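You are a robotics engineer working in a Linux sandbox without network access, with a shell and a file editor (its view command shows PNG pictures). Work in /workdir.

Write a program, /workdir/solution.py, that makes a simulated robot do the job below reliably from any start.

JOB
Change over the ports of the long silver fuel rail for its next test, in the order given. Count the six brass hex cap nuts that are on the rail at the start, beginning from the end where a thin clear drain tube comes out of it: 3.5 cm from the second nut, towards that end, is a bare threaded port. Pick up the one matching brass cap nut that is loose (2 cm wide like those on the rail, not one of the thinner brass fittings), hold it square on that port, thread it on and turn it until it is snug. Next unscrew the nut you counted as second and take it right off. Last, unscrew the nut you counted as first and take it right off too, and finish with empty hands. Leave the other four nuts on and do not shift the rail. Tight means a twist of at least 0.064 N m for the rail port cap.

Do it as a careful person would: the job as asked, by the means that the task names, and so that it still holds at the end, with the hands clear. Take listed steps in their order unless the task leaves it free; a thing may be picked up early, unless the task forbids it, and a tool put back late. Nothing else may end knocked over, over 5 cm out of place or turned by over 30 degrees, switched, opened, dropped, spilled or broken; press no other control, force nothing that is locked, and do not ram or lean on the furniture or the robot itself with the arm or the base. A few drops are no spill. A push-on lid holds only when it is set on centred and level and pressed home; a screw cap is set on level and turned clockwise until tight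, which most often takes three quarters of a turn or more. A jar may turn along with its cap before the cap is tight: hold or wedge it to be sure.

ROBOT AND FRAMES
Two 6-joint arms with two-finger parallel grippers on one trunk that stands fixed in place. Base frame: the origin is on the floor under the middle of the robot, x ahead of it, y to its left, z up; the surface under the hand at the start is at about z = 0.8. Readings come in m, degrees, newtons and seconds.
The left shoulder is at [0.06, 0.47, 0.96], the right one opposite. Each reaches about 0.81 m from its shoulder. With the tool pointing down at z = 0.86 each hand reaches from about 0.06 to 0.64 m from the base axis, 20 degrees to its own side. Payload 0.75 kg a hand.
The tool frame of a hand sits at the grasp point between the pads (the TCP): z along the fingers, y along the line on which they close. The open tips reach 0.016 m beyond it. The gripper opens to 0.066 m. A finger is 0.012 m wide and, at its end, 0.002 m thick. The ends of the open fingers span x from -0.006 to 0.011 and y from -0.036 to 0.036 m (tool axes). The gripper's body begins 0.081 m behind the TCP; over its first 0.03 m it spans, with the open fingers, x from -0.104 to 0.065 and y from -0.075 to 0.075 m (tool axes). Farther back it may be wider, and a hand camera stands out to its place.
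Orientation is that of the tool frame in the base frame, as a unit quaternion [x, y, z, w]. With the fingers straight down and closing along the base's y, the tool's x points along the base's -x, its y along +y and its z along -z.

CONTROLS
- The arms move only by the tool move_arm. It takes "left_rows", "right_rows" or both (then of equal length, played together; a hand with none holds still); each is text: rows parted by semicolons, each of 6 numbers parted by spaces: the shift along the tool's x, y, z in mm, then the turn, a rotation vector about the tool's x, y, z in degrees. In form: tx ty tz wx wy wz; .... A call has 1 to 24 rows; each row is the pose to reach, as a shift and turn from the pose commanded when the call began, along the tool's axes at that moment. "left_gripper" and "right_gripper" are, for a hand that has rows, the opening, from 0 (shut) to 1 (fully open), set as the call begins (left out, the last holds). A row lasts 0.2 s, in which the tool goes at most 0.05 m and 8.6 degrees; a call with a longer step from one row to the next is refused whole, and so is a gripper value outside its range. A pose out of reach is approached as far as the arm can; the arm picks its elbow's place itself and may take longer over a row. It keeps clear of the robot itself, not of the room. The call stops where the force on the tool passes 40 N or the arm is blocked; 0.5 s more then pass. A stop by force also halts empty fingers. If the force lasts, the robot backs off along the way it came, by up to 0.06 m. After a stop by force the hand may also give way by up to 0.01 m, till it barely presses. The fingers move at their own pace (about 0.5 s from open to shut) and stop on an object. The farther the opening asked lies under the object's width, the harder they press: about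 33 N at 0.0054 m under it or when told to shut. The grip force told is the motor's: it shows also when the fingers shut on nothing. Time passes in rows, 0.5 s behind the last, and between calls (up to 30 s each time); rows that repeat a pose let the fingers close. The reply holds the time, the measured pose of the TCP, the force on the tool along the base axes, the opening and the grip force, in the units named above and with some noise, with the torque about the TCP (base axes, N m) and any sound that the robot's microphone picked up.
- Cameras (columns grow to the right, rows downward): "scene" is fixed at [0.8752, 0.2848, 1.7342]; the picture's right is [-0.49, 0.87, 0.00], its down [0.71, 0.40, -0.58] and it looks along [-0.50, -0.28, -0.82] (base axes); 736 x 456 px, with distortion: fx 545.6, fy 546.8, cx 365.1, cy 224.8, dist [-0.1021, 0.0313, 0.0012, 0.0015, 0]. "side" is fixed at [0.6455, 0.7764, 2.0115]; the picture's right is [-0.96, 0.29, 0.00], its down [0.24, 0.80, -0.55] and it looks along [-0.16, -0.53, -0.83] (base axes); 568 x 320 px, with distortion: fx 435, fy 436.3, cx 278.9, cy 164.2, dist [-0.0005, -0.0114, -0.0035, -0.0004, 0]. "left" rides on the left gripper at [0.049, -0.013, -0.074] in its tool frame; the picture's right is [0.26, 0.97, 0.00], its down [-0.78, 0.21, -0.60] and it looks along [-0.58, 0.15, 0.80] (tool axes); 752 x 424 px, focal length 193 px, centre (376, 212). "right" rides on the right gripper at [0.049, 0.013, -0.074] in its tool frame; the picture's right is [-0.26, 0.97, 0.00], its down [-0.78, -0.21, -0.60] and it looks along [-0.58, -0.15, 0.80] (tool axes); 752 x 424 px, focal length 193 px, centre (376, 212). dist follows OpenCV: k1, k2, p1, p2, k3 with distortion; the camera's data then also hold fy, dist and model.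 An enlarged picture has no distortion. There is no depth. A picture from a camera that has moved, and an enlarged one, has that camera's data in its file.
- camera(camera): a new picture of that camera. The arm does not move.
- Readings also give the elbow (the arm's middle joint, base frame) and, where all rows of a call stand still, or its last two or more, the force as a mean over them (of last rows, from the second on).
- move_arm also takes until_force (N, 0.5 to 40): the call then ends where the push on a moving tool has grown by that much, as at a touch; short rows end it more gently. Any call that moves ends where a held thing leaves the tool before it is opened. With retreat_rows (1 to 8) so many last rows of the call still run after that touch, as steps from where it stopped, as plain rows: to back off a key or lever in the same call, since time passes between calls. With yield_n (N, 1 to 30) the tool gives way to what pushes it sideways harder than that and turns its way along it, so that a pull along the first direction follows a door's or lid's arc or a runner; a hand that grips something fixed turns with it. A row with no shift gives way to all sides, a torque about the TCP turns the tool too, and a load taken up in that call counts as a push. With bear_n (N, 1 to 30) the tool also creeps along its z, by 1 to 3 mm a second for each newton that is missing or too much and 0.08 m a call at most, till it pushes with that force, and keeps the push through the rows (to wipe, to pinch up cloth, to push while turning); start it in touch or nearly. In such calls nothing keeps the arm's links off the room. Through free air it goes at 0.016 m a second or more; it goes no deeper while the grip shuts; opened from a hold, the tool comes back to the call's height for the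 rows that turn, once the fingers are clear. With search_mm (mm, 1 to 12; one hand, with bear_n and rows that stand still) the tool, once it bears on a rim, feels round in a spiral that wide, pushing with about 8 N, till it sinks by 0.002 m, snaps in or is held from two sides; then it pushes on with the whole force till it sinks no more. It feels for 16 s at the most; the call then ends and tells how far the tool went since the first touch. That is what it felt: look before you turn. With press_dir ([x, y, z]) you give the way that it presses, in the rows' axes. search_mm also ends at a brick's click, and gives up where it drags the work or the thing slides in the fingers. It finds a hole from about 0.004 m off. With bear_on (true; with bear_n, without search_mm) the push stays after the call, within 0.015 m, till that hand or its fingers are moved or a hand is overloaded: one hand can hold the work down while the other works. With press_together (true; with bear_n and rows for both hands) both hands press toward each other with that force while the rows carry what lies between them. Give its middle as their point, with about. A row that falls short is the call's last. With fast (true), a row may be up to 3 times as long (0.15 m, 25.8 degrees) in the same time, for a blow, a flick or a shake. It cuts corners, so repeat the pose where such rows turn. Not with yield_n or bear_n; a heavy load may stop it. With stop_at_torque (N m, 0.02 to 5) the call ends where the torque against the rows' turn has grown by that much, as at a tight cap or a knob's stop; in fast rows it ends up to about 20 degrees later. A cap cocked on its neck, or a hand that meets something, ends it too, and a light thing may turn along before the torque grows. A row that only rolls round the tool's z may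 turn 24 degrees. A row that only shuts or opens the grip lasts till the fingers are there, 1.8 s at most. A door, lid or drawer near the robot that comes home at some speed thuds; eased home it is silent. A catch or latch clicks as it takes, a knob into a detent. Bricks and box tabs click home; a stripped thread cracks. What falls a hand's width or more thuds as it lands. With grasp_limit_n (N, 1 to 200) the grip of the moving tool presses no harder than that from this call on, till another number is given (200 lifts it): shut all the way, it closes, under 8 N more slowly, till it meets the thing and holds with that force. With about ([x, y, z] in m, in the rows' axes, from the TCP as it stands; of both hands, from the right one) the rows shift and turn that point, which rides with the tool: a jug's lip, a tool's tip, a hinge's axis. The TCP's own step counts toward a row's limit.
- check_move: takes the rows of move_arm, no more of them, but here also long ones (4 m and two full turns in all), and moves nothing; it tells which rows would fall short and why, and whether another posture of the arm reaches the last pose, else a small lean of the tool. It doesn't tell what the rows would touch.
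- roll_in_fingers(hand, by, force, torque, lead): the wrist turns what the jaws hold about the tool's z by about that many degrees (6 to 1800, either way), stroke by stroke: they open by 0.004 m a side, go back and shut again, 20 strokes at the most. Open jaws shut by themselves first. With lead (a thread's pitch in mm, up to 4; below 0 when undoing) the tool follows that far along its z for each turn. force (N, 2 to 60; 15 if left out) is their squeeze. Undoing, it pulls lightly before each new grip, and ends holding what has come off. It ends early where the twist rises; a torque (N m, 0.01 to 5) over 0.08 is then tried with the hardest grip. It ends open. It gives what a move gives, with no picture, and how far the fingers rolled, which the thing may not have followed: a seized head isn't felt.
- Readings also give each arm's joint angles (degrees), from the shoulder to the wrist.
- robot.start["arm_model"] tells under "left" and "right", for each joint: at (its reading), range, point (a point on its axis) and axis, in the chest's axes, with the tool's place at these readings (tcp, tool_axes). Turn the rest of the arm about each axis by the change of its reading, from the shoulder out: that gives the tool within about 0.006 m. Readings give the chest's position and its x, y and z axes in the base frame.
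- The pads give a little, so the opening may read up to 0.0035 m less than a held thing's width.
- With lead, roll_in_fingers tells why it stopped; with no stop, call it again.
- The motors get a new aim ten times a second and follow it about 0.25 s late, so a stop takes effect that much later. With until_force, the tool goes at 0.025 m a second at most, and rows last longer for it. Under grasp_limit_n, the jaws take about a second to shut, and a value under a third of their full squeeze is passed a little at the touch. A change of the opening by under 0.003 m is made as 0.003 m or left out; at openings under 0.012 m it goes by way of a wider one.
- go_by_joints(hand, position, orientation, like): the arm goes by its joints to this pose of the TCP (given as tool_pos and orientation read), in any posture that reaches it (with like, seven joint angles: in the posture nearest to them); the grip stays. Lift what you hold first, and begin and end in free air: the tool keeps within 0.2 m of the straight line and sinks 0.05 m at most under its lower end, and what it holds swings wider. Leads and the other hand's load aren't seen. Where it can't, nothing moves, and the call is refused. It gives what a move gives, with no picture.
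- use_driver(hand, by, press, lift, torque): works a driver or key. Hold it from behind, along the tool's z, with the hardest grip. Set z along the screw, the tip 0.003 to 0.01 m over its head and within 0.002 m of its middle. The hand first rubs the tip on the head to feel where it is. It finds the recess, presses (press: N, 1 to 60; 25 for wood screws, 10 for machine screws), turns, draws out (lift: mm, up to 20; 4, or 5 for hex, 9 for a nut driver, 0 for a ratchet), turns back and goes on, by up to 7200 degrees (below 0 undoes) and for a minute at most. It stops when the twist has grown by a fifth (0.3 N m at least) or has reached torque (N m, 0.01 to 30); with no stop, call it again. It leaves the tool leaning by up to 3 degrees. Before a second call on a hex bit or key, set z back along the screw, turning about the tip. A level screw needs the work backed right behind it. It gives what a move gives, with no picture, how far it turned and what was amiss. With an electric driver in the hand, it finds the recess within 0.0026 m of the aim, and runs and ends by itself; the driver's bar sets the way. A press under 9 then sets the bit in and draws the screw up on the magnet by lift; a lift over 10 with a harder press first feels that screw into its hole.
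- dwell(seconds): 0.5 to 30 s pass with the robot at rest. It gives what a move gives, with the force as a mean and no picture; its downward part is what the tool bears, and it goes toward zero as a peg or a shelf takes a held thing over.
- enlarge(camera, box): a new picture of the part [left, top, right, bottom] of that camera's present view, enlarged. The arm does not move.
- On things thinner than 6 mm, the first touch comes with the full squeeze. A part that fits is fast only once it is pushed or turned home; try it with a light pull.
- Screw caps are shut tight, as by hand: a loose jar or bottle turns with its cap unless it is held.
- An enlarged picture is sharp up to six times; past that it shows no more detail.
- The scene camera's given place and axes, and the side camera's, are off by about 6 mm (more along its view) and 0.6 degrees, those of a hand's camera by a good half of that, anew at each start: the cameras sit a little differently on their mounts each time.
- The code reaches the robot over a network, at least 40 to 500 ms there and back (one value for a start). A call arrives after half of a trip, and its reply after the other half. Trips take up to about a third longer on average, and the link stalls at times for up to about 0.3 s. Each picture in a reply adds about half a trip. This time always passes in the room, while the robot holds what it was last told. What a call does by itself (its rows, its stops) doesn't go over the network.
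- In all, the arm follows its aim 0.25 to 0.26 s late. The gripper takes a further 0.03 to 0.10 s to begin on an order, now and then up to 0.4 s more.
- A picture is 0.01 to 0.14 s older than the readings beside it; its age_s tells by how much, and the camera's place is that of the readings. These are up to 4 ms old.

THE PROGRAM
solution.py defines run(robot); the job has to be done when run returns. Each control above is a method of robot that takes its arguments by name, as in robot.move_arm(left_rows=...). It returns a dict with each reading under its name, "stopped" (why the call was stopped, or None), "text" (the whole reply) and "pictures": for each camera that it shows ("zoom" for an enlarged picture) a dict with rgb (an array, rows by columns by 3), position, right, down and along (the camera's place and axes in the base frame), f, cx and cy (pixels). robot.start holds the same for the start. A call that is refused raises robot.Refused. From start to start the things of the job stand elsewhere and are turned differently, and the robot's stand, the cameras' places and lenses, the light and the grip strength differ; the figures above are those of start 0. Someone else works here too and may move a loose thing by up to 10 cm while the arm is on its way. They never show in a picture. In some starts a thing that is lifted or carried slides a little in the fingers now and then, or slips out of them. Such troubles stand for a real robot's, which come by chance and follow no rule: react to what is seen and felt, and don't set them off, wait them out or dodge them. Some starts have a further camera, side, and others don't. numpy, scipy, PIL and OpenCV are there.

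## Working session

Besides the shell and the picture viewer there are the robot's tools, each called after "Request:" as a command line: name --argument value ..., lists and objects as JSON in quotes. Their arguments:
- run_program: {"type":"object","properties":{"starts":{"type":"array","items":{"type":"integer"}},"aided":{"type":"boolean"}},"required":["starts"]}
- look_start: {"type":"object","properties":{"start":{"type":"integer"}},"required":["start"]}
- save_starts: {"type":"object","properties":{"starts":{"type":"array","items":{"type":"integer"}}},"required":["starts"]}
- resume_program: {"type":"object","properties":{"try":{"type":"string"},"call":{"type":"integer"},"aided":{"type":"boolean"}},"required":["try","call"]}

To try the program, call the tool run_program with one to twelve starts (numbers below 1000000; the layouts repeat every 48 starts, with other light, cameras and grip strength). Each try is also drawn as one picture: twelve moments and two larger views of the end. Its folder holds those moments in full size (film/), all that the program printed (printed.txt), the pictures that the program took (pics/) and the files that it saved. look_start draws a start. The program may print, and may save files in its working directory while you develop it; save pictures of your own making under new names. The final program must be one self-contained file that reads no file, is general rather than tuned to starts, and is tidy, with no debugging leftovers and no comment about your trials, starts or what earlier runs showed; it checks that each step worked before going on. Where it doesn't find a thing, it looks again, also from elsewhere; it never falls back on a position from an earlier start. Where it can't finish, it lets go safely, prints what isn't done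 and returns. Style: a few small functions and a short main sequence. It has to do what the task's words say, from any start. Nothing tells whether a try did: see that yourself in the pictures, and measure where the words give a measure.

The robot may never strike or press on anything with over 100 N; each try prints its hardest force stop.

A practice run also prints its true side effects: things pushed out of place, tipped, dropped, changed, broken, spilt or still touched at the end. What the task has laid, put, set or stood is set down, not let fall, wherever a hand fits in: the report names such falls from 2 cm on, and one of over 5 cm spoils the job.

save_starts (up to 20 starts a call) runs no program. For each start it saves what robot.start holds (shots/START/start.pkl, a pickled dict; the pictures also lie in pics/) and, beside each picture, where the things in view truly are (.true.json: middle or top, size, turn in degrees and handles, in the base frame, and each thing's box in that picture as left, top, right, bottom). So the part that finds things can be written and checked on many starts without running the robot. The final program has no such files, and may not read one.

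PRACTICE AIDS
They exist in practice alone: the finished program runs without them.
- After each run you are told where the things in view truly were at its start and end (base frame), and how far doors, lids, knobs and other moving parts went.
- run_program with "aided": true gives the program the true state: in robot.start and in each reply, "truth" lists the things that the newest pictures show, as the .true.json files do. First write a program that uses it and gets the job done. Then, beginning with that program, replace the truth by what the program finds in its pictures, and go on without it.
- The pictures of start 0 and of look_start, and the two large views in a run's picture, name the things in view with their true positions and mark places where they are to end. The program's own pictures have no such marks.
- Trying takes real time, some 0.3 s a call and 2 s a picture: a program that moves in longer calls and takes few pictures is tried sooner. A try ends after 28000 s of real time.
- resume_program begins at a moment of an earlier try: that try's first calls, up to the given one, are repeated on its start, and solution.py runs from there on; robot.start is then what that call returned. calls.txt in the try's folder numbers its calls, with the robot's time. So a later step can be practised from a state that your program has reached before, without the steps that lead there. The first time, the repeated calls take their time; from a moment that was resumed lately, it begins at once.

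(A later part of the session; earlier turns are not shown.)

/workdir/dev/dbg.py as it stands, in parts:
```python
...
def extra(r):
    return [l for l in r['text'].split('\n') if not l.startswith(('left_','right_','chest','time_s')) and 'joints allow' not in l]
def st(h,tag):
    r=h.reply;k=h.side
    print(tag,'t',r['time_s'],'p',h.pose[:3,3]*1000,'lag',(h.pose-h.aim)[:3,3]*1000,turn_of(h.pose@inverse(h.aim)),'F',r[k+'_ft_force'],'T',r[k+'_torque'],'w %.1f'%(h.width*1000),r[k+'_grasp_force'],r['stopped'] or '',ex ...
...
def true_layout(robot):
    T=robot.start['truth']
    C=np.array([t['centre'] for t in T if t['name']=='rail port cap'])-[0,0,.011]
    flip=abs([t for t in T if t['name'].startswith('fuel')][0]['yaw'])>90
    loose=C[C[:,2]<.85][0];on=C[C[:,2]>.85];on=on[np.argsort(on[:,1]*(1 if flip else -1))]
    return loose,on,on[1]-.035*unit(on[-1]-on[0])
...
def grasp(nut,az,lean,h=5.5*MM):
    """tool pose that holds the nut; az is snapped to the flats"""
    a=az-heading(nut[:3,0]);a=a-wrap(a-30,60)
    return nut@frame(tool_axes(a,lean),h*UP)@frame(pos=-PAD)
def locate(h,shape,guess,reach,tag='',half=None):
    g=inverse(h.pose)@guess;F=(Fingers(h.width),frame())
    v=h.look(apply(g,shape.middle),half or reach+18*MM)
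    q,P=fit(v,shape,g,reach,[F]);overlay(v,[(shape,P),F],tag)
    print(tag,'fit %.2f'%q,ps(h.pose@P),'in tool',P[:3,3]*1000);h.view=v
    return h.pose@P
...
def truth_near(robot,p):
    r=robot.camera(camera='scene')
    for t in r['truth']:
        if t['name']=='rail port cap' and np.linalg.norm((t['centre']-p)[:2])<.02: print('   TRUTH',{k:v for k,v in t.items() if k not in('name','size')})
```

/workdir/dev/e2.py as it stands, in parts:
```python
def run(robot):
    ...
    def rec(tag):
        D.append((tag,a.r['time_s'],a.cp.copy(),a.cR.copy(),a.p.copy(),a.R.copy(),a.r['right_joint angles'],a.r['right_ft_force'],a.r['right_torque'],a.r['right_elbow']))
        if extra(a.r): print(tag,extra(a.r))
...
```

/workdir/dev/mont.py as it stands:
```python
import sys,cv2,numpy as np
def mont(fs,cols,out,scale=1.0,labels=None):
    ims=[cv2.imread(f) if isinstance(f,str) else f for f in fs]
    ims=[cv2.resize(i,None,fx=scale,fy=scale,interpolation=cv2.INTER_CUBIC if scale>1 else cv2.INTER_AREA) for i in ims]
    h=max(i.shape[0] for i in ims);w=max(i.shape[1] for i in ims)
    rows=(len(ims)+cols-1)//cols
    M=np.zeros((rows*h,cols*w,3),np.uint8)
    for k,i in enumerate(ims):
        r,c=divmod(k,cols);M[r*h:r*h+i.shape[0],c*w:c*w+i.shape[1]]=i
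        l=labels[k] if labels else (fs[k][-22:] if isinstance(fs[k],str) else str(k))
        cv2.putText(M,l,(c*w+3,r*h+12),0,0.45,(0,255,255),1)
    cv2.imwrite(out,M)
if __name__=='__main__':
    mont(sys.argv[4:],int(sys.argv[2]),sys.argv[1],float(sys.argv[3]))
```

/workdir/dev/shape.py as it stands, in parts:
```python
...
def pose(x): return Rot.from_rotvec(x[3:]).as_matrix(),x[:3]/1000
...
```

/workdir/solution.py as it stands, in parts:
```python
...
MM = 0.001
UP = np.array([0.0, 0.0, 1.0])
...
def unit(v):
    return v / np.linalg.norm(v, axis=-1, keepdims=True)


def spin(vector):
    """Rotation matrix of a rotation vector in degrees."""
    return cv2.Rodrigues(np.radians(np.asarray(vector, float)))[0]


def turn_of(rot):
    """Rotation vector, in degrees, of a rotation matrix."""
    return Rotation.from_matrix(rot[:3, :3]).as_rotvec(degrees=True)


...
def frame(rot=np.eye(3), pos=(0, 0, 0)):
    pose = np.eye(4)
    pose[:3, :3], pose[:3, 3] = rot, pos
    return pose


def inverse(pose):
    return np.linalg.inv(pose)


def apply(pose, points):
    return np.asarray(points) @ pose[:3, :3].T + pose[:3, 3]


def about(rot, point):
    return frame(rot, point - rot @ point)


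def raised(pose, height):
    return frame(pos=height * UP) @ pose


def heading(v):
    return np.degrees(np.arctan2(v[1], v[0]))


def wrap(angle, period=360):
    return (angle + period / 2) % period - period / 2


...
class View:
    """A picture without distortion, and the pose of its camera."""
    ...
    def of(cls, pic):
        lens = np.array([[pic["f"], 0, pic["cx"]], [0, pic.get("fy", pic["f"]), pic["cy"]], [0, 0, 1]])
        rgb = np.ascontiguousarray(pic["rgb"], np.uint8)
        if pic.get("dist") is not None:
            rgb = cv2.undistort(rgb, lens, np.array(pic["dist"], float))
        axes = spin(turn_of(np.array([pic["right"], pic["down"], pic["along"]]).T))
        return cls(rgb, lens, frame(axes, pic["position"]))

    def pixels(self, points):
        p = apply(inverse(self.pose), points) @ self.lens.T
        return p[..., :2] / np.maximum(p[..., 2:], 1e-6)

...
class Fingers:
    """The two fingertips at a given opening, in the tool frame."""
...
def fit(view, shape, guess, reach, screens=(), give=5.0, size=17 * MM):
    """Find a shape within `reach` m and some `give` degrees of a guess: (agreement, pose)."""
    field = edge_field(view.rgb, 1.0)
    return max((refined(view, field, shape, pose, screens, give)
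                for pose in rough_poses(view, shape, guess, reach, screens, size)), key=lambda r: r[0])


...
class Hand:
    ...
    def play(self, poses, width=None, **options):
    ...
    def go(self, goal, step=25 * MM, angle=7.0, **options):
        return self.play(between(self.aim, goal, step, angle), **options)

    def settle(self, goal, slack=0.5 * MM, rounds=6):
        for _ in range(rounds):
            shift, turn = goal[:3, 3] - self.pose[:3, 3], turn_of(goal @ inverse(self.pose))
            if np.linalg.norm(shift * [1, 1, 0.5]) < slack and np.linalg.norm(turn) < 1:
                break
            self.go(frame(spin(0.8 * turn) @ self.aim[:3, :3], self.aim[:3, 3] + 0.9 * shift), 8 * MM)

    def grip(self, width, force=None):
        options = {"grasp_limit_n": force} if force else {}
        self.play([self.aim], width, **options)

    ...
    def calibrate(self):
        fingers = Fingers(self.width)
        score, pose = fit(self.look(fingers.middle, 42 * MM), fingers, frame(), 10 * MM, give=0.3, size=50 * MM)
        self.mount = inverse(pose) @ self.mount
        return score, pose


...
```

Request:
run_program --starts '[3]' --aided true

```text
start 3: the program ran to its end; ended at 159 s after 123 calls; force stops 0; side effects: none; picture: runs/006_start3/film.png
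truly, at the start (base frame, m): fuel rail assembly middle [0.477, 0.047, 0.844], turned -179.0 degrees; rail port cap middle [0.391, 0.163, 0.879], turned -179.0 degrees; rail port cap middle [0.396, 0.014, 0.879], turned -179.0 degrees; rail port cap middle [0.39, 0.199, 0.879], turned -179.0 degrees; rail port cap middle [0.401, -0.167, 0.879], turned -179.0 degrees; rail port cap middle [0.3, 0.0, 0.811], turned -90.0 degrees; rail port cap middle [0.388, 0.276, 0.879], turned -179.0 degrees; holder drain tube middle [0.454, 0.079, 0.845]; rail port cap middle [0.386, 0.312, 0.879], turned -179.0 degrees; rail drain tube middle [0.239, -0.3, 0.838]
truly, at the end (base frame, m): fuel rail assembly middle [0.477, 0.047, 0.844], turned -179.0 degrees; rail port cap middle [0.401, -0.167, 0.882], turned 49.0 degrees; rail port cap middle [0.396, 0.014, 0.879], turned -179.0 degrees; rail port cap middle [0.3, 0.0, 0.811], turned -90.0 degrees; rail drain tube middle [0.239, -0.3, 0.838]; rail port cap middle [0.391, 0.163, 0.879], turned -179.0 degrees; rail port cap middle [0.39, 0.199, 0.879], turned -179.0 degrees; holder drain tube middle [0.454, 0.079, 0.845]; rail port cap middle [0.388, 0.276, 0.879], turned -179.0 degrees; rail port cap middle [0.386, 0.312, 0.879], turned -179.0 degrees; drilled centring ring middle [0.689, -0.095, 0.807], turned -90.0 degrees; large centring ring middle [0.683, 0.018, 0.807], turned -90.0 degrees; socket latch button middle [0.6, -0.515, 0.883], slid to -0.0 (shut 0.0, open 0.004); small centring ring middle [0.684, 0.121, 0.807], turned -90.0 degrees
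truly, parts that move: socket latch button slides from 0 (shut) to 4 (open) mm: -0 at the start, -0 to -0 on the way, -0 at the end

turned t 119.7 p [ 399.4 -165.2  893.8] lag [ 0.7  0.4 -5.1] [ 0.   0.1 -0.6] F [-1.3, -0.8, -0.1] T [0.4, -0.42, -0.06] w 16.3 12.3  
held fit 0.72 0.83 nut [ 400.6 -170.5  872.9] tilt [ 1.6 -0.1] yaw 20.5 in tool [ 5.9 -0.1 20.8] on port [-0.2 -0.4  3.9] tilt [-0.1  0.3] yaw -9.8
open t 121.8 p [ 398.8 -165.6  893.8] lag [ 0.1 -0.  -5.1] [-0.2  0.4 -0.3] F [-2.1, -2.3, -1.1] T [-0.16, 0.06, 0.01] w 28.4 0.0  
free fit 0.75 0.87 nut [ 400.7 -170.3  872.6] tilt [1.6 0. ] yaw 20.6 in tool [ 5.6 -1.  21.1] on port [-0.1 -0.4  3.7] tilt [-0.   0.4] yaw -9.7
   TRUTH {'centre': [0.401, -0.167, 0.882], 'yaw': 172.0, 'tilt': 0, 'foot_top_z': [0.871, 0.893]}
at t 132.2 p [ 403.1 -171.2  888.6] lag [-3.1 -0.1 -9.6] [-0.6  0.9  0.2] F [-0.7, 1.1, -5.8] T [0.16, -0.4, 0.02] w 28.4 0.1  
grip t 133.6 p [ 402.  -170.   889.4] lag [-4.2  1.1 -8.8] [-0.4  1.1  0.3] F [-6.5, -3.5, -2.7] T [0.38, -0.26, -0.07] w 16.3 12.7  
turned t 137.4 p [ 401.1 -169.1  894.6] lag [ 1.4 -3.3 -3.8] [-0.3  0.4 -0.4] F [0.3, -1.7, -2.5] T [0.14, -0.05, -0.03] w 16.3 12.7  
held fit 0.68 0.80 nut [ 400.6 -170.3  877.6] tilt [3.3 0.2] yaw 19.8 in tool [ 1.1  0.1 17. ] on port [-0.4 -0.1  8.7] tilt [ 1.5 -0.3] yaw -10.5
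open t 139.4 p [ 400.1 -167.7  894.6] lag [ 0.4 -1.9 -3.8] [-0.4  0.4 -0.2] F [2.5, 1.5, -2.1] T [0.05, -0.18, -0.03] w 28.4 0.1  
free fit 0.71 0.89 nut [ 401.  -170.3  872.5] tilt [ 1.6 -0. ] yaw 19.6 in tool [ 3.  -1.  22.1] on port [-0.1 -0.4  3.7] tilt [-0.   0.4] yaw -10.7
   TRUTH {'centre': [0.401, -0.167, 0.882], 'yaw': -69.0, 'tilt': 0, 'foot_top_z': [0.871, 0.893]}
at t 149.6 p [ 405.5 -170.7  892.2] lag [-2.6 -0.4 -5.2] [-0.5  1.  -0.1] F [-0.3, 0.8, -1.5] T [-0.34, 0.24, 0.03] w 28.4 0.1  
grip t 151.0 p [ 405.6 -170.4  892.3] lag [-2.5 -0.1 -5.1] [-0.5  0.9 -0.1] F [-0.4, 0.6, -0.5] T [-0.09, 0.36, 0.0] w 16.5 12.5  
turned t 154.7 p [ 399.5 -164.6  894.3] lag [ 1.   0.2 -3.4] [-0.2  0.1 -0.6] F [2.1, 1.3, -0.4] T [0.35, -0.27, -0.09] w 16.3 15.8  
held fit 0.72 0.92 nut [ 400.5 -170.6  873.4] tilt [2.7 0.2] yaw 17.7 in tool [ 6.5  0.2 20.8] on port [-0.7 -0.5  4.6] tilt [ 1. -0.] yaw -12.6
open t 156.6 p [ 399.3 -164.7  894.3] lag [ 0.8  0.1 -3.4] [-0.2  0.2 -0.2] F [8.9, 7.3, 0.1] T [-0.18, 0.12, -0.05] w 28.2 0.0  
free fit 0.76 0.88 nut [ 400.7 -170.5  872.6] tilt [ 1.7 -0. ] yaw 17.7 in tool [ 6.4 -0.3 21.5] on port [-0.4 -0.4  3.7] tilt [-0.   0.4] yaw -12.6
   TRUTH {'centre': [0.401, -0.167, 0.882], 'yaw': 49.0, 'tilt': 0, 'foot_top_z': [0.871, 0.893]}
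```

```bash
cd /workdir/runs/006_start3; head -44 printed.txt | cut -c1-190; python3 /workdir/dev/mont.py /workdir/dev/m.png 3 .66 ov00{0,1,2,3,4}*.jpg ov015*.jpg
```

```text
over t 2.5 p [ 402.8 -164.1  952.8] lag [-1.2  1.2  6.3] [ 0.6 -0.5 -0.5] F [1.7, 2.4, 6.1] T [-0.27, 0.25, -0.03] w 66.0 0.0  
0.9467219260674811 [-2.9  1.1  2. ] [-0.1 -0.   0.1]
far fit 0.67 [ 397.9 -169.4  871.2] tilt [ 1.8 -0.6] yaw -29.8 in tool [ 8.  -2.6 81.5]
near t 10.5 p [ 399.8 -166.9  913.7] lag [-1.6 -1.6  0. ] [-0.2  0.4  0.1] F [-10.4, -10.0, -2.0] T [-0.09, -0.01, 0.05] w 32.0 0.1  
near fit 0.73 [ 399.3 -170.2  869.9] tilt [ 1.8 -0.4] yaw -29.7 in tool [ 2.7 -2.7 43.7]
at t 16.8 p [ 402.9 -167.6  888.1] lag [-1.6 -1.2 -0.2] [-0.3  0.2 -0.2] F [-3.3, -3.3, 1.3] T [-0.31, 0.25, 0.02] w 32.0 0.1  
at fit 0.72 0.84 nut [ 400.4 -170.2  869.9] tilt [ 1.9 -0.3] yaw 29.8 in tool [ 3.2  0.4 18.3] on port [-0.  -0.  -0.2] tilt [0.1 0. ] yaw -0.5
at t 25.3 p [ 403.4 -171.4  887.4] lag [-4.  -2.7 -6.1] [-0.6  1.1  0. ] F [-5.3, -3.5, -2.9] T [-0.37, 0.25, 0.04] w 32.0 0.1  
grip t 27.0 p [ 404.8 -169.7  888.9] lag [-2.6 -1.  -4.6] [-0.3  0.8  0. ] F [1.5, 1.6, 1.2] T [-0.32, 0.21, 0.02] w 16.5 16.2  
turned t 30.6 p [ 399.6 -166.9  889.6] lag [ 2.8 -1.2 -4.3] [-0.3  0.2 -0.8] F [7.3, 3.8, 0.4] T [0.12, -0.53, -0.01] w 16.5 16.4  
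held fit 0.70 0.87 nut [ 400.7 -170.4  870.1] tilt [ 1.6 -0. ] yaw 28.4 in tool [ 4.2 -0.1 19.3] on port [-0.1 -0.4  1. ] tilt [-0.   0.4] yaw -1.9
open t 32.8 p [ 399.9 -166.6  889.4] lag [ 3.1 -0.9 -4.5] [-0.1  0.1 -0.6] F [6.3, 5.1, 1.3] T [-0.31, 0.25, 0.02] w 28.6 0.1  
free fit 0.74 0.92 nut [ 400.7 -170.2  870. ] tilt [ 1.5 -0.1] yaw 28.4 in tool [ 4.3  0.3 19.3] on port [-0.  -0.5  1.3] tilt [-0.2  0.4] yaw -1.9
   TRUTH {'centre': [0.401, -0.167, 0.88], 'yaw': -60.0, 'tilt': 0, 'foot_top_z': [0.869, 0.891]}
at t 43.2 p [ 402.7 -170.8  885.9] lag [-2.9  0.1 -7.7] [-0.4  0.8 -0.1] F [-5.3, -4.4, -5.5] T [0.18, -0.42, -0.01] w 28.6 0.0  
grip t 44.6 p [ 402.3 -169.8  886.8] lag [-3.3  1.1 -6.8] [-0.4  0.7  0.1] F [-12.8, -9.0, -5.5] T [0.23, -0.41, -0.02] w 16.5 13.1  
turned t 48.4 p [ 401.  -169.2  887.9] lag [ 1.3 -2.9 -5.9] [-0.5  0.4 -0.8] F [-2.8, -5.4, -0.7] T [0.45, -0.36, -0.08] w 16.3 12.5  
held fit 0.66 0.91 nut [ 401.  -170.3  870.6] tilt [ 1.5 -0.2] yaw 26.9 in tool [ 1.2 -0.1 17.3] on port [-0.1 -0.4  1.7] tilt [-0.1  0.3] yaw -3.4
open t 50.5 p [ 401.1 -169.1  887.8] lag [ 1.4 -2.8 -6. ] [-0.5  0.4 -0.7] F [4.3, 3.6, 1.1] T [-0.26, 0.22, 0.0] w 28.4 0.0  
free fit 0.73 0.93 nut [ 401.1 -170.3  870.5] tilt [ 1.4 -0.1] yaw 27.1 in tool [ 1.3 -0.1 17.2] on port [-0.  -0.4  1.6] tilt [-0.2  0.4] yaw -3.2
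   TRUTH {'centre': [0.401, -0.167, 0.88], 'yaw': 59.0, 'tilt': 0, 'foot_top_z': [0.869, 0.891]}
at t 60.9 p [ 403.7 -171.3  886.2] lag [ -1.4  -1.7 -10.7] [-0.7  1.3 -0.1] F [12.9, 11.3, -1.3] T [-0.15, 0.36, 0.0] w 28.4 0.0  
grip t 62.6 p [ 403.5 -169.9  886.4] lag [ -1.6  -0.3 -10.5] [-0.5  1.1 -0.1] F [8.0, 5.3, -0.4] T [0.22, -0.04, 0.0] w 16.5 12.9  
turned t 66.2 p [ 400.7 -168.8  888. ] lag [ 1.2 -1.1 -9. ] [-0.3  0.1 -0.8] F [-1.4, -3.0, -6.2] T [0.43, -0.4, -0.09] w 16.5 12.4  
held fit 0.68 0.84 nut [ 401.  -170.4  871.1] tilt [ 1.3 -0.1] yaw 25.2 in tool [ 2.  -0.2 16.9] on port [-0.1 -0.4  2.2] tilt [-0.3  0.5] yaw -5.1
open t 68.5 p [ 400.7 -168.8  888. ] lag [ 1.2 -1.1 -9. ] [-0.4  0.2 -0.4] F [-6.3, -5.3, -1.4] T [0.24, -0.34, 0.02] w 28.6 0.0  
free fit 0.71 0.91 nut [ 401.2 -170.2  870.8] tilt [1.5 0.1] yaw 25.2 in tool [ 1.9 -0.4 17.1] on port [-0.  -0.3  2. ] tilt [-0.1  0.5] yaw -5.1
   TRUTH {'centre': [0.401, -0.167, 0.881], 'yaw': 177.0, 'tilt': 0, 'foot_top_z': [0.87, 0.892]}
at t 78.7 p [ 405.5 -170.1  891.1] lag [-2.3  0.1 -1.2] [-0.2  0.5 -0.3] F [-0.9, -1.4, 0.7] T [-0.26, 0.27, -0.04] w 28.6 0.0  
grip t 80.3 p [ 405.6 -170.   891.1] lag [-2.2  0.2 -1.2] [-0.1  0.5 -0.3] F [-1.3, -0.7, 0.8] T [-0.26, 0.16, 0.03] w 16.5 12.7  
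turned t 84.0 p [ 400.1 -166.   891.6] lag [ 1.4 -1.1 -1. ] [-0.4  0.5 -0.9] F [7.5, 4.3, 5.5] T [0.28, -0.22, -0.11] w 16.7 12.7  
held fit 0.71 0.83 nut [ 401.2 -170.5  871.4] tilt [1.7 0. ] yaw 23.7 in tool [ 4.7 -0.  20.1] on port [-0.1 -0.4  2.6] tilt [0.1 0.4] yaw -6.5
open t 86.3 p [ 400.1 -165.8  891.5] lag [ 1.4 -0.9 -1.1] [-0.4  0.4 -0.7] F [5.7, 4.6, 2.6] T [-0.33, 0.29, 0.01] w 27.5 0.0  
free fit 0.76 0.86 nut [ 401.  -170.4  871.4] tilt [1.5 0. ] yaw 23.6 in tool [ 4.8  0.3 20.1] on port [-0.1 -0.4  2.6] tilt [-0.1  0.5] yaw -6.7
   TRUTH {'centre': [0.401, -0.167, 0.881], 'yaw': -65.0, 'tilt': 0, 'foot_top_z': [0.87, 0.892]}
at t 96.6 p [ 404.5 -170.2  888. ] lag [ -3.6  -1.  -14.1] [-1.   1.7 -0.3] F [1.7, 1.2, -5.5] T [-0.07, 0.27, -0.02] w 27.5 0.1  
grip t 98.1 p [ 405.  -170.2  888.3] lag [ -3.1  -1.  -13.8] [-1.   1.5 -0.1] F [7.2, 6.6, -0.1] T [-0.32, 0.23, -0.03] w 16.7 12.8  
turned t 101.7 p [ 400.4 -167.7  892.9] lag [ 2.7 -2.1 -9.5] [-0.4  0.2 -0.9] F [-0.2, -3.3, -13.1] T [0.46, -0.42, -0.08] w 16.7 12.6  
held fit 0.72 0.85 nut [ 400.6 -170.2  872.4] tilt [ 1.4 -0.2] yaw 22.0 in tool [ 2.9 -0.3 20.5] on port [-0.1 -0.3  3.1] tilt [-0.3  0.3] yaw -8.3
open t 104.2 p [ 400.7 -167.7  892.9] lag [ 3.  -2.1 -9.5] [-0.4  0.2 -0.8] F [3.6, 3.1, 1.6] T [-0.24, 0.2, 0.01] w 27.5 0.0  
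free fit 0.72 0.93 nut [ 400.8 -170.2  872.2] tilt [1.7 0. ] yaw 22.0 in tool [ 2.8 -0.2 20.6] on port [-0.1 -0.3  3. ] tilt [0.  0.4] yaw -8.2
   TRUTH {'centre': [0.401, -0.167, 0.882], 'yaw': 53.0, 'tilt': 0, 'foot_top_z': [0.871, 0.893]}
at t 114.6 p [ 406.1 -168.9  892.2] lag [-0.9  1.1 -6.5] [-0.4  0.9 -0.2] F [9.2, 8.6, -0.1] T [-0.32, 0.22, -0.03] w 27.5 0.1  
grip t 116.0 p [ 407.3 -170.8  892.2] lag [ 0.3 -0.8 -6.5] [-0.6  0.6  0. ] F [11.7, 8.8, 0.9] T [-0.32, 0.32, 0.01] w 16.3 12.8  
```

View /workdir/dev/m.png

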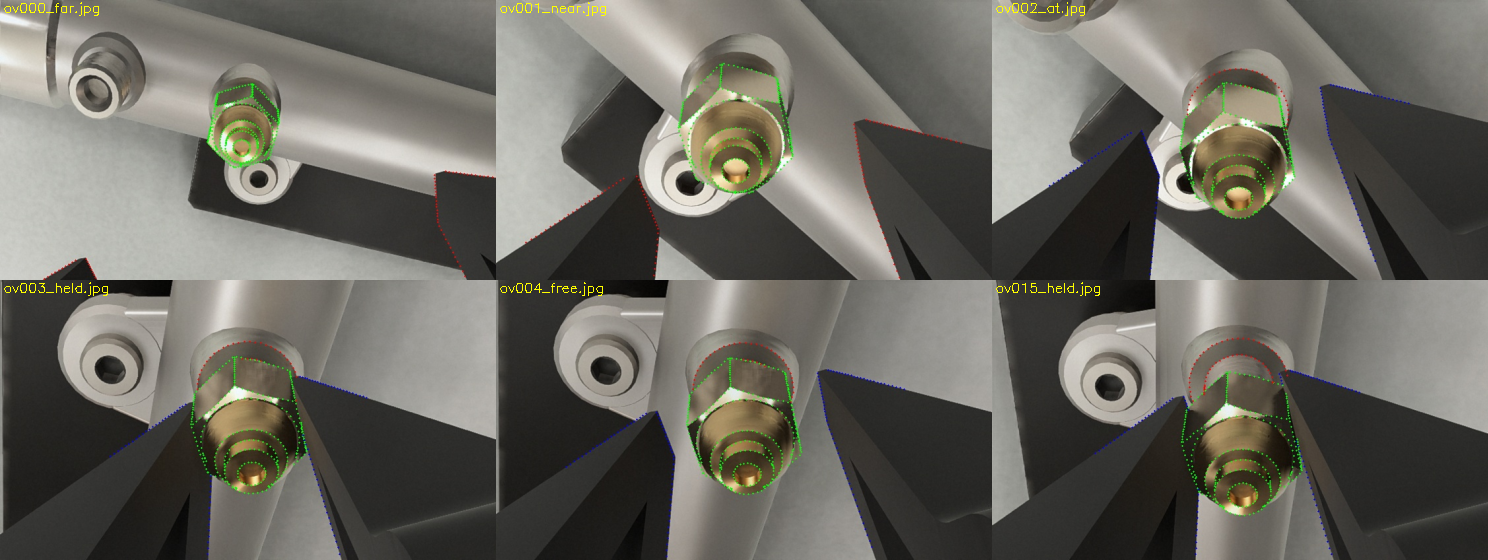

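```bash
cd /workdir; cat >> dev/dbg.py <<'E'
import time
class Timed:
    def __init__(s,robot):
        s.r=robot;s.T={};s.Refused=robot.Refused;s.start=dict(robot.start);s.t0=time.time()
        print('start keys',[k for k in s.start if not k.startswith(('left','right'))],list(s.start['pictures']))
        s.start['pictures']=dict(s.start['pictures'])
    def need(s,*cams):
        for c in cams:
            if c not in s.start['pictures']:
                r=s.camera(camera=c);s.start['pictures'][c]=r['pictures'][c]
                if c=='scene' and 'truth' in r: s.start['truth']=r['truth']
        return s
    def __getattr__(s,n):
        f=getattr(s.r,n)
        def g(**k):
            t=time.time();r=f(**k);s.T.setdefault(n,[]).append(time.time()-t);return r
        return g
    def report(s): print('REAL %.0f s'%(time.time()-s.t0),{k:(len(v),round(sum(v))) for k,v in s.T.items()})
E
cat > dev/e5.py <<'E'
def run(robot):
    robot=Timed(robot).need('scene','right')
    loose,on,port=true_layout(robot)
    h=Hand(robot,'right');az=heading(on[0]-h.shoulder)
    nut=frame(pos=on[0])
    h.go(raised(grasp(nut,az,0),.06),width=.066);h.grip(.066)
    q,P=h.calibrate();print(q,P[:3,3]*1000,turn_of(P))
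    g=raised(grasp(nut,az,0),.025);h.go(g,width=.032);h.settle(g);st(h,'near')
    nut=locate(h,Nut,nut,.01,'near')
    for i in range(3):
        g=grasp(nut,az+120,0)
        a=h.aim;d=wrap(heading(-g[:3,0])-az)-wrap(heading(-h.pose[:3,0])-az)
        h.play([raised(about(spin(nut[:3,2]*t),nut[:3,3])@a,.01) for t in np.linspace(0,d,33)[1:]]);h.settle(g);st(h,'at')
        h.grip(0,8);st(h,'grip')
        if i<2:
            a=h.aim;h.play([about(spin(nut[:3,2]*t),nut[:3,3])@a for t in np.linspace(0,-240,33)[1:]]);st(h,'turned')
            h.grip(.028);truth_near(robot,on[0])
    a=h.aim;h.play([about(spin(nut[:3,2]*t),nut[:3,3])@a for t in np.linspace(0,-180,25)[1:]]);st(h,'turned')
    h.grip(.028);truth_near(robot,on[0])
    for force,n in ((5,36),(10,14),(20,14),(60,14)):
        h.go(raised(h.aim,.02))
        nut=locate(h,Nut,nut,.005,'free')
        g=grasp(nut,az+60,0);h.go(raised(g,.015));h.settle(g);h.grip(0,force);st(h,'grip %d'%force)
        for k in range(n):
            h.play([about(spin(nut[:3,2]*-3),nut[:3,3])@h.aim]);r=h.reply
            print(3*k+3,'lag %.1f'%turn_of(h.pose@inverse(h.aim))[2],'Tz',r['right_torque'][2],'w',h.width,r['right_grasp_force'],extra(r) or '')
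        h.grip(.028);truth_near(robot,on[0])
    h.go(raised(h.aim,.08));robot.report()
E
cat src/{a,b,c}_*.py dev/dbg.py dev/e5.py > solution.py; tail -3 runs/006_start3/calls.txt
```

```text
121 156.8 s enlarge
122 157.6 s camera
123 159.1 s move_arm
```

Request:
resume_program --try "runs/006_start3" --call 123 --aided true

```text
start 3: the program ran to its end; ended at 354 s after 167 calls; force stops 0; side effects: none; picture: runs/007_start3/film.png
truly, at the start (base frame, m): fuel rail assembly middle [0.477, 0.047, 0.844], turned -179.0 degrees; rail port cap middle [0.391, 0.163, 0.879], turned -179.0 degrees; rail port cap middle [0.396, 0.014, 0.879], turned -179.0 degrees; rail port cap middle [0.39, 0.199, 0.879], turned -179.0 degrees; rail port cap middle [0.401, -0.167, 0.879], turned -179.0 degrees; rail port cap middle [0.3, 0.0, 0.811], turned -90.0 degrees; rail port cap middle [0.388, 0.276, 0.879], turned -179.0 degrees; holder drain tube middle [0.454, 0.079, 0.845]; rail port cap middle [0.386, 0.312, 0.879], turned -179.0 degrees; rail drain tube middle [0.239, -0.3, 0.838]
truly, at the end (base frame, m): fuel rail assembly middle [0.477, 0.047, 0.844], turned -179.0 degrees; rail port cap middle [0.401, -0.167, 0.879], turned 11.0 degrees; rail port cap middle [0.396, 0.014, 0.879], turned -179.0 degrees; rail port cap middle [0.391, 0.163, 0.879], turned -179.0 degrees; rail port cap middle [0.3, 0.0, 0.811], turned -90.0 degrees; rail drain tube middle [0.239, -0.3, 0.838]; rail port cap middle [0.39, 0.199, 0.879], turned -179.0 degrees; holder drain tube middle [0.454, 0.079, 0.845]; rail port cap middle [0.388, 0.276, 0.879], turned -179.0 degrees; rail port cap middle [0.386, 0.312, 0.879], turned -179.0 degrees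; drilled centring ring middle [0.689, -0.095, 0.807], turned -90.0 degrees; large centring ring middle [0.683, 0.018, 0.807], turned -90.0 degrees; socket latch button middle [0.6, -0.515, 0.883], slid to -0.0 (shut 0.0, open 0.004); small centring ring middle [0.684, 0.121, 0.807], turned -90.0 degrees
truly, parts that move: socket latch button slides from 0 (shut) to 4 (open) mm: -0 at the start, -0 to -0 on the way, -0 at the end
0.88], 'yaw': 123.0, 'tilt': 0, 'foot_top_z': [0.869, 0.891]}
free fit 0.76 [ 399.7 -169.9  869.5] tilt [ 1.8 -0.5] yaw -28.2 in tool [ 2.6  1.1 23.9]
grip 10 t 294.4 p [ 399.9 -167.6  889.4] lag [ -0.1  -4.1 -10.3] [-1.   0.9  0.3] F [-2.1, -2.7, -4.4] T [0.23, -0.33, 0.03] w 16.7 9.2  
3 lag 0.5 Tz 0.03 w 0.0167 9.4 
6 lag 0.7 Tz 0.05 w 0.0167 9.3 
9 lag 0.0 Tz 0.03 w 0.0167 8.9 
12 lag 0.5 Tz 0.05 w 0.0167 9.4 
15 lag 0.5 Tz 0.03 w 0.0167 9.3 
18 lag 0.4 Tz 0.02 w 0.0167 9.3 
21 lag 0.6 Tz 0.05 w 0.0167 9.4 
24 lag 0.6 Tz 0.07 w 0.0167 8.6 
27 lag 0.1 Tz -0.05 w 0.0167 9.3 
30 lag 0.5 Tz 0.1 w 0.0167 9.3 
33 lag 0.4 Tz 0.01 w 0.0167 9.1 
36 lag 0.1 Tz -0.03 w 0.0167 9.3 
39 lag 0.4 Tz 0.0 w 0.0167 9.2 
42 lag 0.3 Tz 0.01 w 0.0167 9.5 
   TRUTH {'centre': [0.401, -0.167, 0.879], 'yaw': 81.0, 'tilt': 0, 'foot_top_z': [0.868, 0.89]}
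free fit 0.76 [ 399.9 -169.9  869.5] tilt [ 1.8 -0.5] yaw -9.8 in tool [ 0.9  1.1 34.9]
grip 20 t 318.4 p [ 401.9 -167.3  886.7] lag [ 1.6 -3.   2.4] [ 0.2 -0.5  0.1] F [-0.5, -2.0, 3.1] T [-0.04, 0.25, 0.0] w 16.3 18.8  
3 lag 0.4 Tz -0.02 w 0.0163 19.2 
6 lag 0.6 Tz 0.05 w 0.0163 18.8 
9 lag 0.5 Tz 0.02 w 0.0163 18.9 
12 lag 0.5 Tz 0.03 w 0.0163 19.7 
15 lag 0.5 Tz 0.03 w 0.0163 18.7 
18 lag 0.5 Tz 0.03 w 0.0163 19.1 
21 lag 0.5 Tz 0.05 w 0.0163 19.0 
24 lag 0.6 Tz 0.06 w 0.0163 19.4 
27 lag 0.7 Tz 0.06 w 0.0163 19.0 
30 lag 0.5 Tz 0.09 w 0.0163 19.2 
33 lag 0.9 Tz 0.09 w 0.0163 18.8 
36 lag 0.8 Tz 0.07 w 0.0163 19.1 
39 lag 0.5 Tz 0.08 w 0.0163 18.8 
42 lag 0.9 Tz 0.05 w 0.0163 18.6 
   TRUTH {'centre': [0.401, -0.167, 0.879], 'yaw': 40.0, 'tilt': 0, 'foot_top_z': [0.868, 0.89]}
free fit 0.76 [ 400.1 -170.   869.6] tilt [ 2.1 -0.4] yaw 8.7 in tool [ 0.3  2.  22.4]
grip 60 t 339.4 p [ 400.7 -166.7  889. ] lag [ 1.8 -4.6 -9.1] [-1.1  0.5  0. ] F [13.4, 9.6, -0.8] T [-0.29, 0.32, 0.01] w 16.2 33.1  
3 lag 0.4 Tz 0.02 w 0.0162 33.1 
6 lag 0.6 Tz 0.1 w 0.0162 33.1 
9 lag 0.7 Tz 0.08 w 0.0162 33.0 
12 lag 0.5 Tz 0.06 w 0.0162 33.4 
15 lag 0.9 Tz 0.1 w 0.0162 33.3 
18 lag 0.9 Tz 0.13 w 0.0162 32.9 
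21 lag 1.0 Tz 0.11 w 0.0162 33.2 
24 lag 1.1 Tz 0.13 w 0.0162 33.5 
27 lag 1.1 Tz 0.15 w 0.0162 33.1 
30 lag 0.8 Tz 0.17 w 0.0162 32.6 
33 lag 1.7 Tz 0.34 w 0.0162 33.0 
36 lag 2.0 Tz 0.43 w 0.0165 32.9 
39 lag 2.2 Tz 0.4 w 0.0168 33.1 
42 lag 2.1 Tz 0.34 w 0.0173 33.3 
   TRUTH {'centre': [0.401, -0.167, 0.879], 'yaw': 11.0, 'tilt': 0, 'foot_top_z': [0.868, 0.89]}
REAL 271 s {'camera': (9, 8), 'move_arm': (152, 257), 'enlarge': (6, 4)}
```

```bash
cd /workdir/runs/007_start3; head -60 printed.txt | cut -c1-170 | awk 'NR<22 || NR>55'
```

```text
start keys ['stopped', 'text', 'time_s', 'chest position', 'chest axes', 'truth', 'pictures', 'arm_model'] []
0.9319866647284933 [-3.4  0.9  0.5] [-0.1  0.   0.1]
near t 168.8 p [ 403.8 -165.3  914.3] lag [ 3.7  5.  23.1] [ 1.8 -2.1  0. ] F [0.4, 1.4, 3.5] T [0.08, 0.02, -0.04] w 30.9 0.1  
near fit 0.77 [ 399.  -169.8  872.9] tilt [ 1.8 -0.5] yaw 18.1 in tool [ 6.5 -1.4 41.3]
at t 182.9 p [ 396.5 -169.6  891.4] lag [ 2.4  1.8 20. ] [ 1.2 -1.4 -0.3] F [-6.3, -7.0, 1.7] T [-0.18, 0.19, 0.01] w 30.9 0.1  
grip t 184.7 p [ 396.6 -169.3  891.4] lag [ 2.5  2.1 20. ] [ 1.2 -1.4 -0.2] F [-5.8, -4.8, 0.8] T [-0.19, 0.19, 0.04] w 16.7 8.8  
turned t 192.4 p [ 404.  -176.7  881.8] lag [ 1.3 -3.6 10.7] [-0.3  0.   0.5] F [-0.5, -4.9, 2.3] T [0.02, -0.2, 0.16] w 16.8 9.5  
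   TRUTH {'centre': [0.401, -0.167, 0.881], 'yaw': 170.0, 'tilt': 0, 'foot_top_z': [0.87, 0.892]}
at t 202.9 p [ 396.5 -169.2  891.1] lag [ 4.6  2.9 14.1] [ 0.9 -1.2 -0.4] F [9.8, 8.7, 2.8] T [-0.28, 0.24, 0.0] w 27.5 0.1  
grip t 204.4 p [ 396.2 -169.1  890.6] lag [ 4.3  3.  13.6] [ 1.  -1.2 -0.2] F [3.6, 1.2, -0.4] T [-0.04, 0.08, -0.01] w 17.9 7.3  
turned t 213.1 p [ 416.4 -185.   889.9] lag [0. 0. 0.] [0. 0. 0.] F [-4.1, -4.7, -2.4] T [0.26, -0.32, -0.01] w 0.0 0.0 stopped in row 8 (right hand): the held thing left
   TRUTH {'centre': [0.401, -0.167, 0.881], 'yaw': 36.0, 'tilt': 0, 'foot_top_z': [0.87, 0.892]}
at t 228.1 p [ 396.1 -168.7  891.5] lag [3.7 0.3 7.1] [ 0.5 -0.9 -0.2] F [3.4, 2.4, 4.6] T [-0.17, -0.01, 0.0] w 28.1 0.0  
grip t 229.5 p [ 395.7 -168.9  891. ] lag [3.3 0.1 6.6] [ 0.4 -0.9 -0.1] F [2.1, 1.7, 7.0] T [-0.21, 0.29, 0.02] w 19.0 8.0  
turned t 235.0 p [ 409.5 -171.5  888.5] lag [ 3.2 -0.7  4.6] [-0.  -0.6  0.6] F [6.4, 3.7, 5.8] T [0.12, -0.3, 0.1] w 16.7 8.2  
   TRUTH {'centre': [0.401, -0.167, 0.88], 'yaw': -129.0, 'tilt': 0, 'foot_top_z': [0.869, 0.891]}
free fit 0.78 [ 400.2 -169.7  870.1] tilt [ 1.9 -0.5] yaw 19.0 in tool [ 5.3  4.6 21.3]
grip 5 t 249.2 p [ 400.3 -167.   889.7] lag [2.6 0.5 3.9] [ 0.4 -0.8  0.3] F [-0.9, -1.0, 1.4] T [0.0, -0.04, 0.0] w 16.8 6.0  
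3 lag 0.4 Tz 0.05 w 0.0168 6.0 
6 lag 0.5 Tz 0.03 w 0.0168 5.8 
9 lag 0.6 Tz 0.05 w 0.0168 6.2 
free fit 0.76 [ 399.7 -169.9  869.5] tilt [ 1.8 -0.5] yaw -28.2 in tool [ 2.6  1.1 23.9]
grip 10 t 294.4 p [ 399.9 -167.6  889.4] lag [ -0.1  -4.1 -10.3] [-1.   0.9  0.3] F [-2.1, -2.7, -4.4] T [0.23, -0.33, 0.03] w 16.7 9.2  
3 lag 0.5 Tz 0.03 w 0.0167 9.4 
6 lag 0.7 Tz 0.05 w 0.0167 9.3 
9 lag 0.0 Tz 0.03 w 0.0167 8.9 
```

```bash
cd /workdir; cat > src/c_hand.py <<'E'
# ---------------------------------------------------------------- one arm

FULL_OPEN = 66 * MM


def tool_axes(azimuth, lean):
    """Fingers down, then leaning their tips out towards the azimuth."""
    return spin(azimuth * UP) @ spin([0, -lean, 0]) @ np.diag([-1.0, 1.0, -1.0])


def blend(a, b, t):
    return frame(spin(turn_of(b @ inverse(a)) * t) @ a[:3, :3], a[:3, 3] + (b - a)[:3, 3] * t)


def between(a, b, step=20 * MM):
    n = int(max(np.linalg.norm((b - a)[:3, 3]) / step, np.linalg.norm(turn_of(b @ inverse(a))) / 7)) + 1
    return [blend(a, b, t) for t in np.arange(1, n + 1) / n]


class Chain:
    """Kinematics of one arm, from the robot's own model. Angles are in degrees."""

    def __init__(self, start, side):
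        model = start["arm_model"][side]
        chest = frame(np.transpose(start["chest axes"]), start["chest position"])
        used = np.linalg.norm(model["axis"], axis=1) > 0.5
        self.rest, self.range = np.array(model["at"])[used], np.array(model["range"])[used]
        self.points = apply(chest, model["point"])[used]
        self.axes = unit(np.array(model["axis"])[used] @ chest[:3, :3].T)
        tool = chest @ frame(np.transpose(model["tool_axes"]), model["tcp"])
        self.tool = frame(spin(turn_of(tool)), tool[:3, 3])
        self.shoulder, elbow, wrist = self.points[[1, 2, 4]]
        self.span = np.linalg.norm(elbow - self.shoulder) + np.linalg.norm(wrist - elbow)
        self.wrist = apply(inverse(self.tool), wrist)

    def links(self, angles):
        moved = [frame()]
        for axis, point, angle in zip(self.axes, self.points, angles - self.rest):
            moved.append(moved[-1] @ about(spin(axis * angle), point))
        return moved

    def pose(self, angles):
        return self.links(angles)[-1] @ self.tool

    def solve(self, goal, angles):
        for _ in range(40):
            links = self.links(angles)
            pose = links[-1] @ self.tool
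            error = np.r_[(goal - pose)[:3, 3], np.radians(turn_of(goal @ inverse(pose)))]
            if np.linalg.norm(error) < 2e-5:
                break
            axes = np.array([link[:3, :3] @ axis for link, axis in zip(links, self.axes)])
            levers = [pose[:3, 3] - apply(link, point) for link, point in zip(links, self.points)]
            slope = np.c_[np.cross(axes, levers), axes]
            step = np.degrees(np.linalg.solve(slope @ slope.T + 1e-5 * np.eye(6), slope @ error))
            angles = np.clip(angles + step / max(1, np.abs(step).max() / 20), *self.range.T)
        return angles


class Hand:
    def __init__(self, robot, side):
        self.robot, self.side = robot, side
        self.chain = Chain(robot.start, side)
        self.note(robot.start)
        self.aim = self.pose
        self.camera = View.of(robot.start["pictures"][side])
        self.mount = inverse(self.pose) @ self.camera.pose
        self.shoulder = self.chain.shoulder
        # How far each joint's aim must lead it to overcome friction, going down and going up.
        self.friction = np.array([[-0.15, -1.2, -0.2, -0.2, -0.3, -0.3], [0.15, 0.2, 0.4, 0.2, 0.1, 0.3]])

    def note(self, reply):
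        self.reply, self.width = reply, reply[self.side + "_width"]
        self.pose = frame(Rotation.from_quat(reply[self.side + "_orientation"]).as_matrix(),
                          reply[self.side + "_tool_pos"])
        self.angles = self.chain.solve(self.pose, np.delete(reply[self.side + "_joint angles"], 2))

    def lead(self):
        return self.chain.solve(self.aim, self.angles) - self.angles

    def jump(self, goal):
        """Go by the joints through free air; afterwards the commanded pose is known exactly."""
        self.note(self.robot.go_by_joints(hand=self.side, position=goal[:3, 3].tolist(),
                                          orientation=Rotation.from_matrix(goal[:3, :3]).as_quat().tolist(),
                                          like=np.insert(self.chain.solve(goal, self.angles), 2, 0).tolist()))
        self.aim = goal

    def command(self, aims, width=None, **options):
        if width is not None:
            options[self.side + "_gripper"] = min(width / FULL_OPEN, 1.0)
        for first in range(0, len(aims), 24):
            batch = aims[first:first + 24]
            rows = [np.r_[row[:3, 3] / MM, turn_of(row)] for row in inverse(self.aim) @ np.array(batch)]
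            options[self.side + "_rows"] = ";".join(" ".join(f"{v:.3f}" for v in row) for row in rows)
            self.note(self.robot.move_arm(**options))
            self.aim = batch[-1]
            if self.reply["stopped"]:
                self.aim = self.pose
                return False
        return True

    def follow(self, path, free=True, **options):
        """Take the tool along a path, each joint's aim leading it by its friction."""
        angles, lead, run, aims = self.angles, self.lead(), np.zeros(6), [self.aim]
        low, high = np.minimum(self.friction[0], lead), np.maximum(self.friction[1], lead)
        for pose in path:
            step = self.chain.solve(pose, angles) - angles
            angles, lead = angles + step, np.clip(lead + 6 * step, low, high)
            run = np.where(run * step < 0, 0, run) + step
            aim = self.chain.pose(angles + lead)
            if np.linalg.norm(turn_of(aim @ inverse(aims[-1]))) > 8.4 or np.linalg.norm((aim - aims[-1])[:3, 3]) > 0.048:
                aims += between(aims[-1], aim, 48 * MM)
            else:
                aims.append(aim)
        done = self.command(aims[1:], **options)
        if done and free:
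            self.friction = np.where([run < -2, run > 2], self.lead(), self.friction)
        return done

    def go(self, goal, step=20 * MM, **options):
        return self.follow(between(self.pose, goal, step), **options)

    def settle(self, goal, slack=0.6 * MM, rounds=6):
        for _ in range(rounds):
            if (np.linalg.norm((goal - self.pose)[:3, 3] * [1, 1, 0.4]) < slack
                    and np.linalg.norm(turn_of(goal @ inverse(self.pose))) < 1.2):
                break
            self.go(goal, 8 * MM)

    def grip(self, width, force=None):
        options = {"grasp_limit_n": force} if force else {}
        self.command([self.aim], width, **options)

    def look(self, point, half):
        """An enlarged view, in the tool frame, of `half` m around a point given in that frame."""
        wide = View(self.camera.rgb, self.camera.lens, self.mount)
        size = np.array(wide.rgb.shape[1::-1])
        depth = apply(inverse(self.mount), point)[2]
        extent = size / 2 * np.clip(2 * half * wide.lens[0, 0] / depth / size[1], 1 / 6, 0.95)
        at = np.clip(wide.pixels(point), extent, size - extent)
        reply = self.robot.enlarge(camera=self.side, box=[int(v) for v in np.r_[at - extent, at + extent]])
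        view = View.of(reply["pictures"]["zoom"])
        return View(view.rgb, view.lens, self.mount)

    def calibrate(self):
        fingers = Fingers(self.width)
        score, pose = fit(self.look(fingers.middle, 42 * MM), fingers, frame(), 10 * MM, give=0.3, size=50 * MM)
        self.mount = inverse(pose) @ self.mount
        return score, pose


E
cat > dev/e6.py <<'E'
def run(robot):
    robot=Timed(robot)
    loose,on,port=true_layout(robot)
    H=[Hand(robot,s) for s in('left','right')]
    for h in H:
        h.jump(frame(tool_axes(0,0),[.35,h.shoulder[1],1.05]));st(h,'jump');print(h.lead().round(2).tolist())
    h=min(H,key=lambda h:np.linalg.norm(h.shoulder-on[0]))
    az=heading(on[0]-h.shoulder);d=unit((on[0]-h.shoulder)*[1,1,0])
    def at(D,z,lean,da=0): return frame(tool_axes(az+da,lean),np.r_[(h.shoulder+D*d)[:2],z])
    def rep(tag,g): print(tag,'t',h.reply['time_s'],'err',spin(-az*UP)@(h.pose-g)[:3,3]*1000,'%.1f'%np.linalg.norm(turn_of(h.pose@inverse(g))),'lead',h.lead().round(2).tolist(),'q',h.angles.round(0),extra(h.reply) or '')
    for D,z,lean in((.5,.96,0),(.46,.96,0),(.57,.96,0),(.54,.96,0),(.545,.955,0),(.54,.955,0),(.54,.958,0),(.54,.954,0)):
        g=at(D,z,lean);h.go(g);rep('go',g)
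        if z<.96: h.go(g);rep('   again',g)
    h.go(at(.69,.96,47,-30))
    for i in range(2):
        for a,b in((-30,0),(0,30),(30,-30)):
            h.follow([at(.69,.96,47,t) for t in np.linspace(a,b,1+abs(a-b)//6)[1:]]);rep('arc %d %d'%(a,b),at(.69,.96,47,b))
    g=at(.69,.96,47,-30)
    for i in range(2): h.go(g);rep('   again',g)
    g=at(.688,.963,47,-30)
    for i in range(3): h.go(g);rep('   up',g)
    h.note(robot.dwell(seconds=3));rep('dwell',g)
    print(h.friction.round(2).tolist())
    r=robot.enlarge(camera=h.side,box=[300,150,450,250]);print(list(r))
    robot.report()
E
cat src/{a,b,c}_*.py dev/dbg.py dev/e6.py > solution.py
```

```text
(no output)
```

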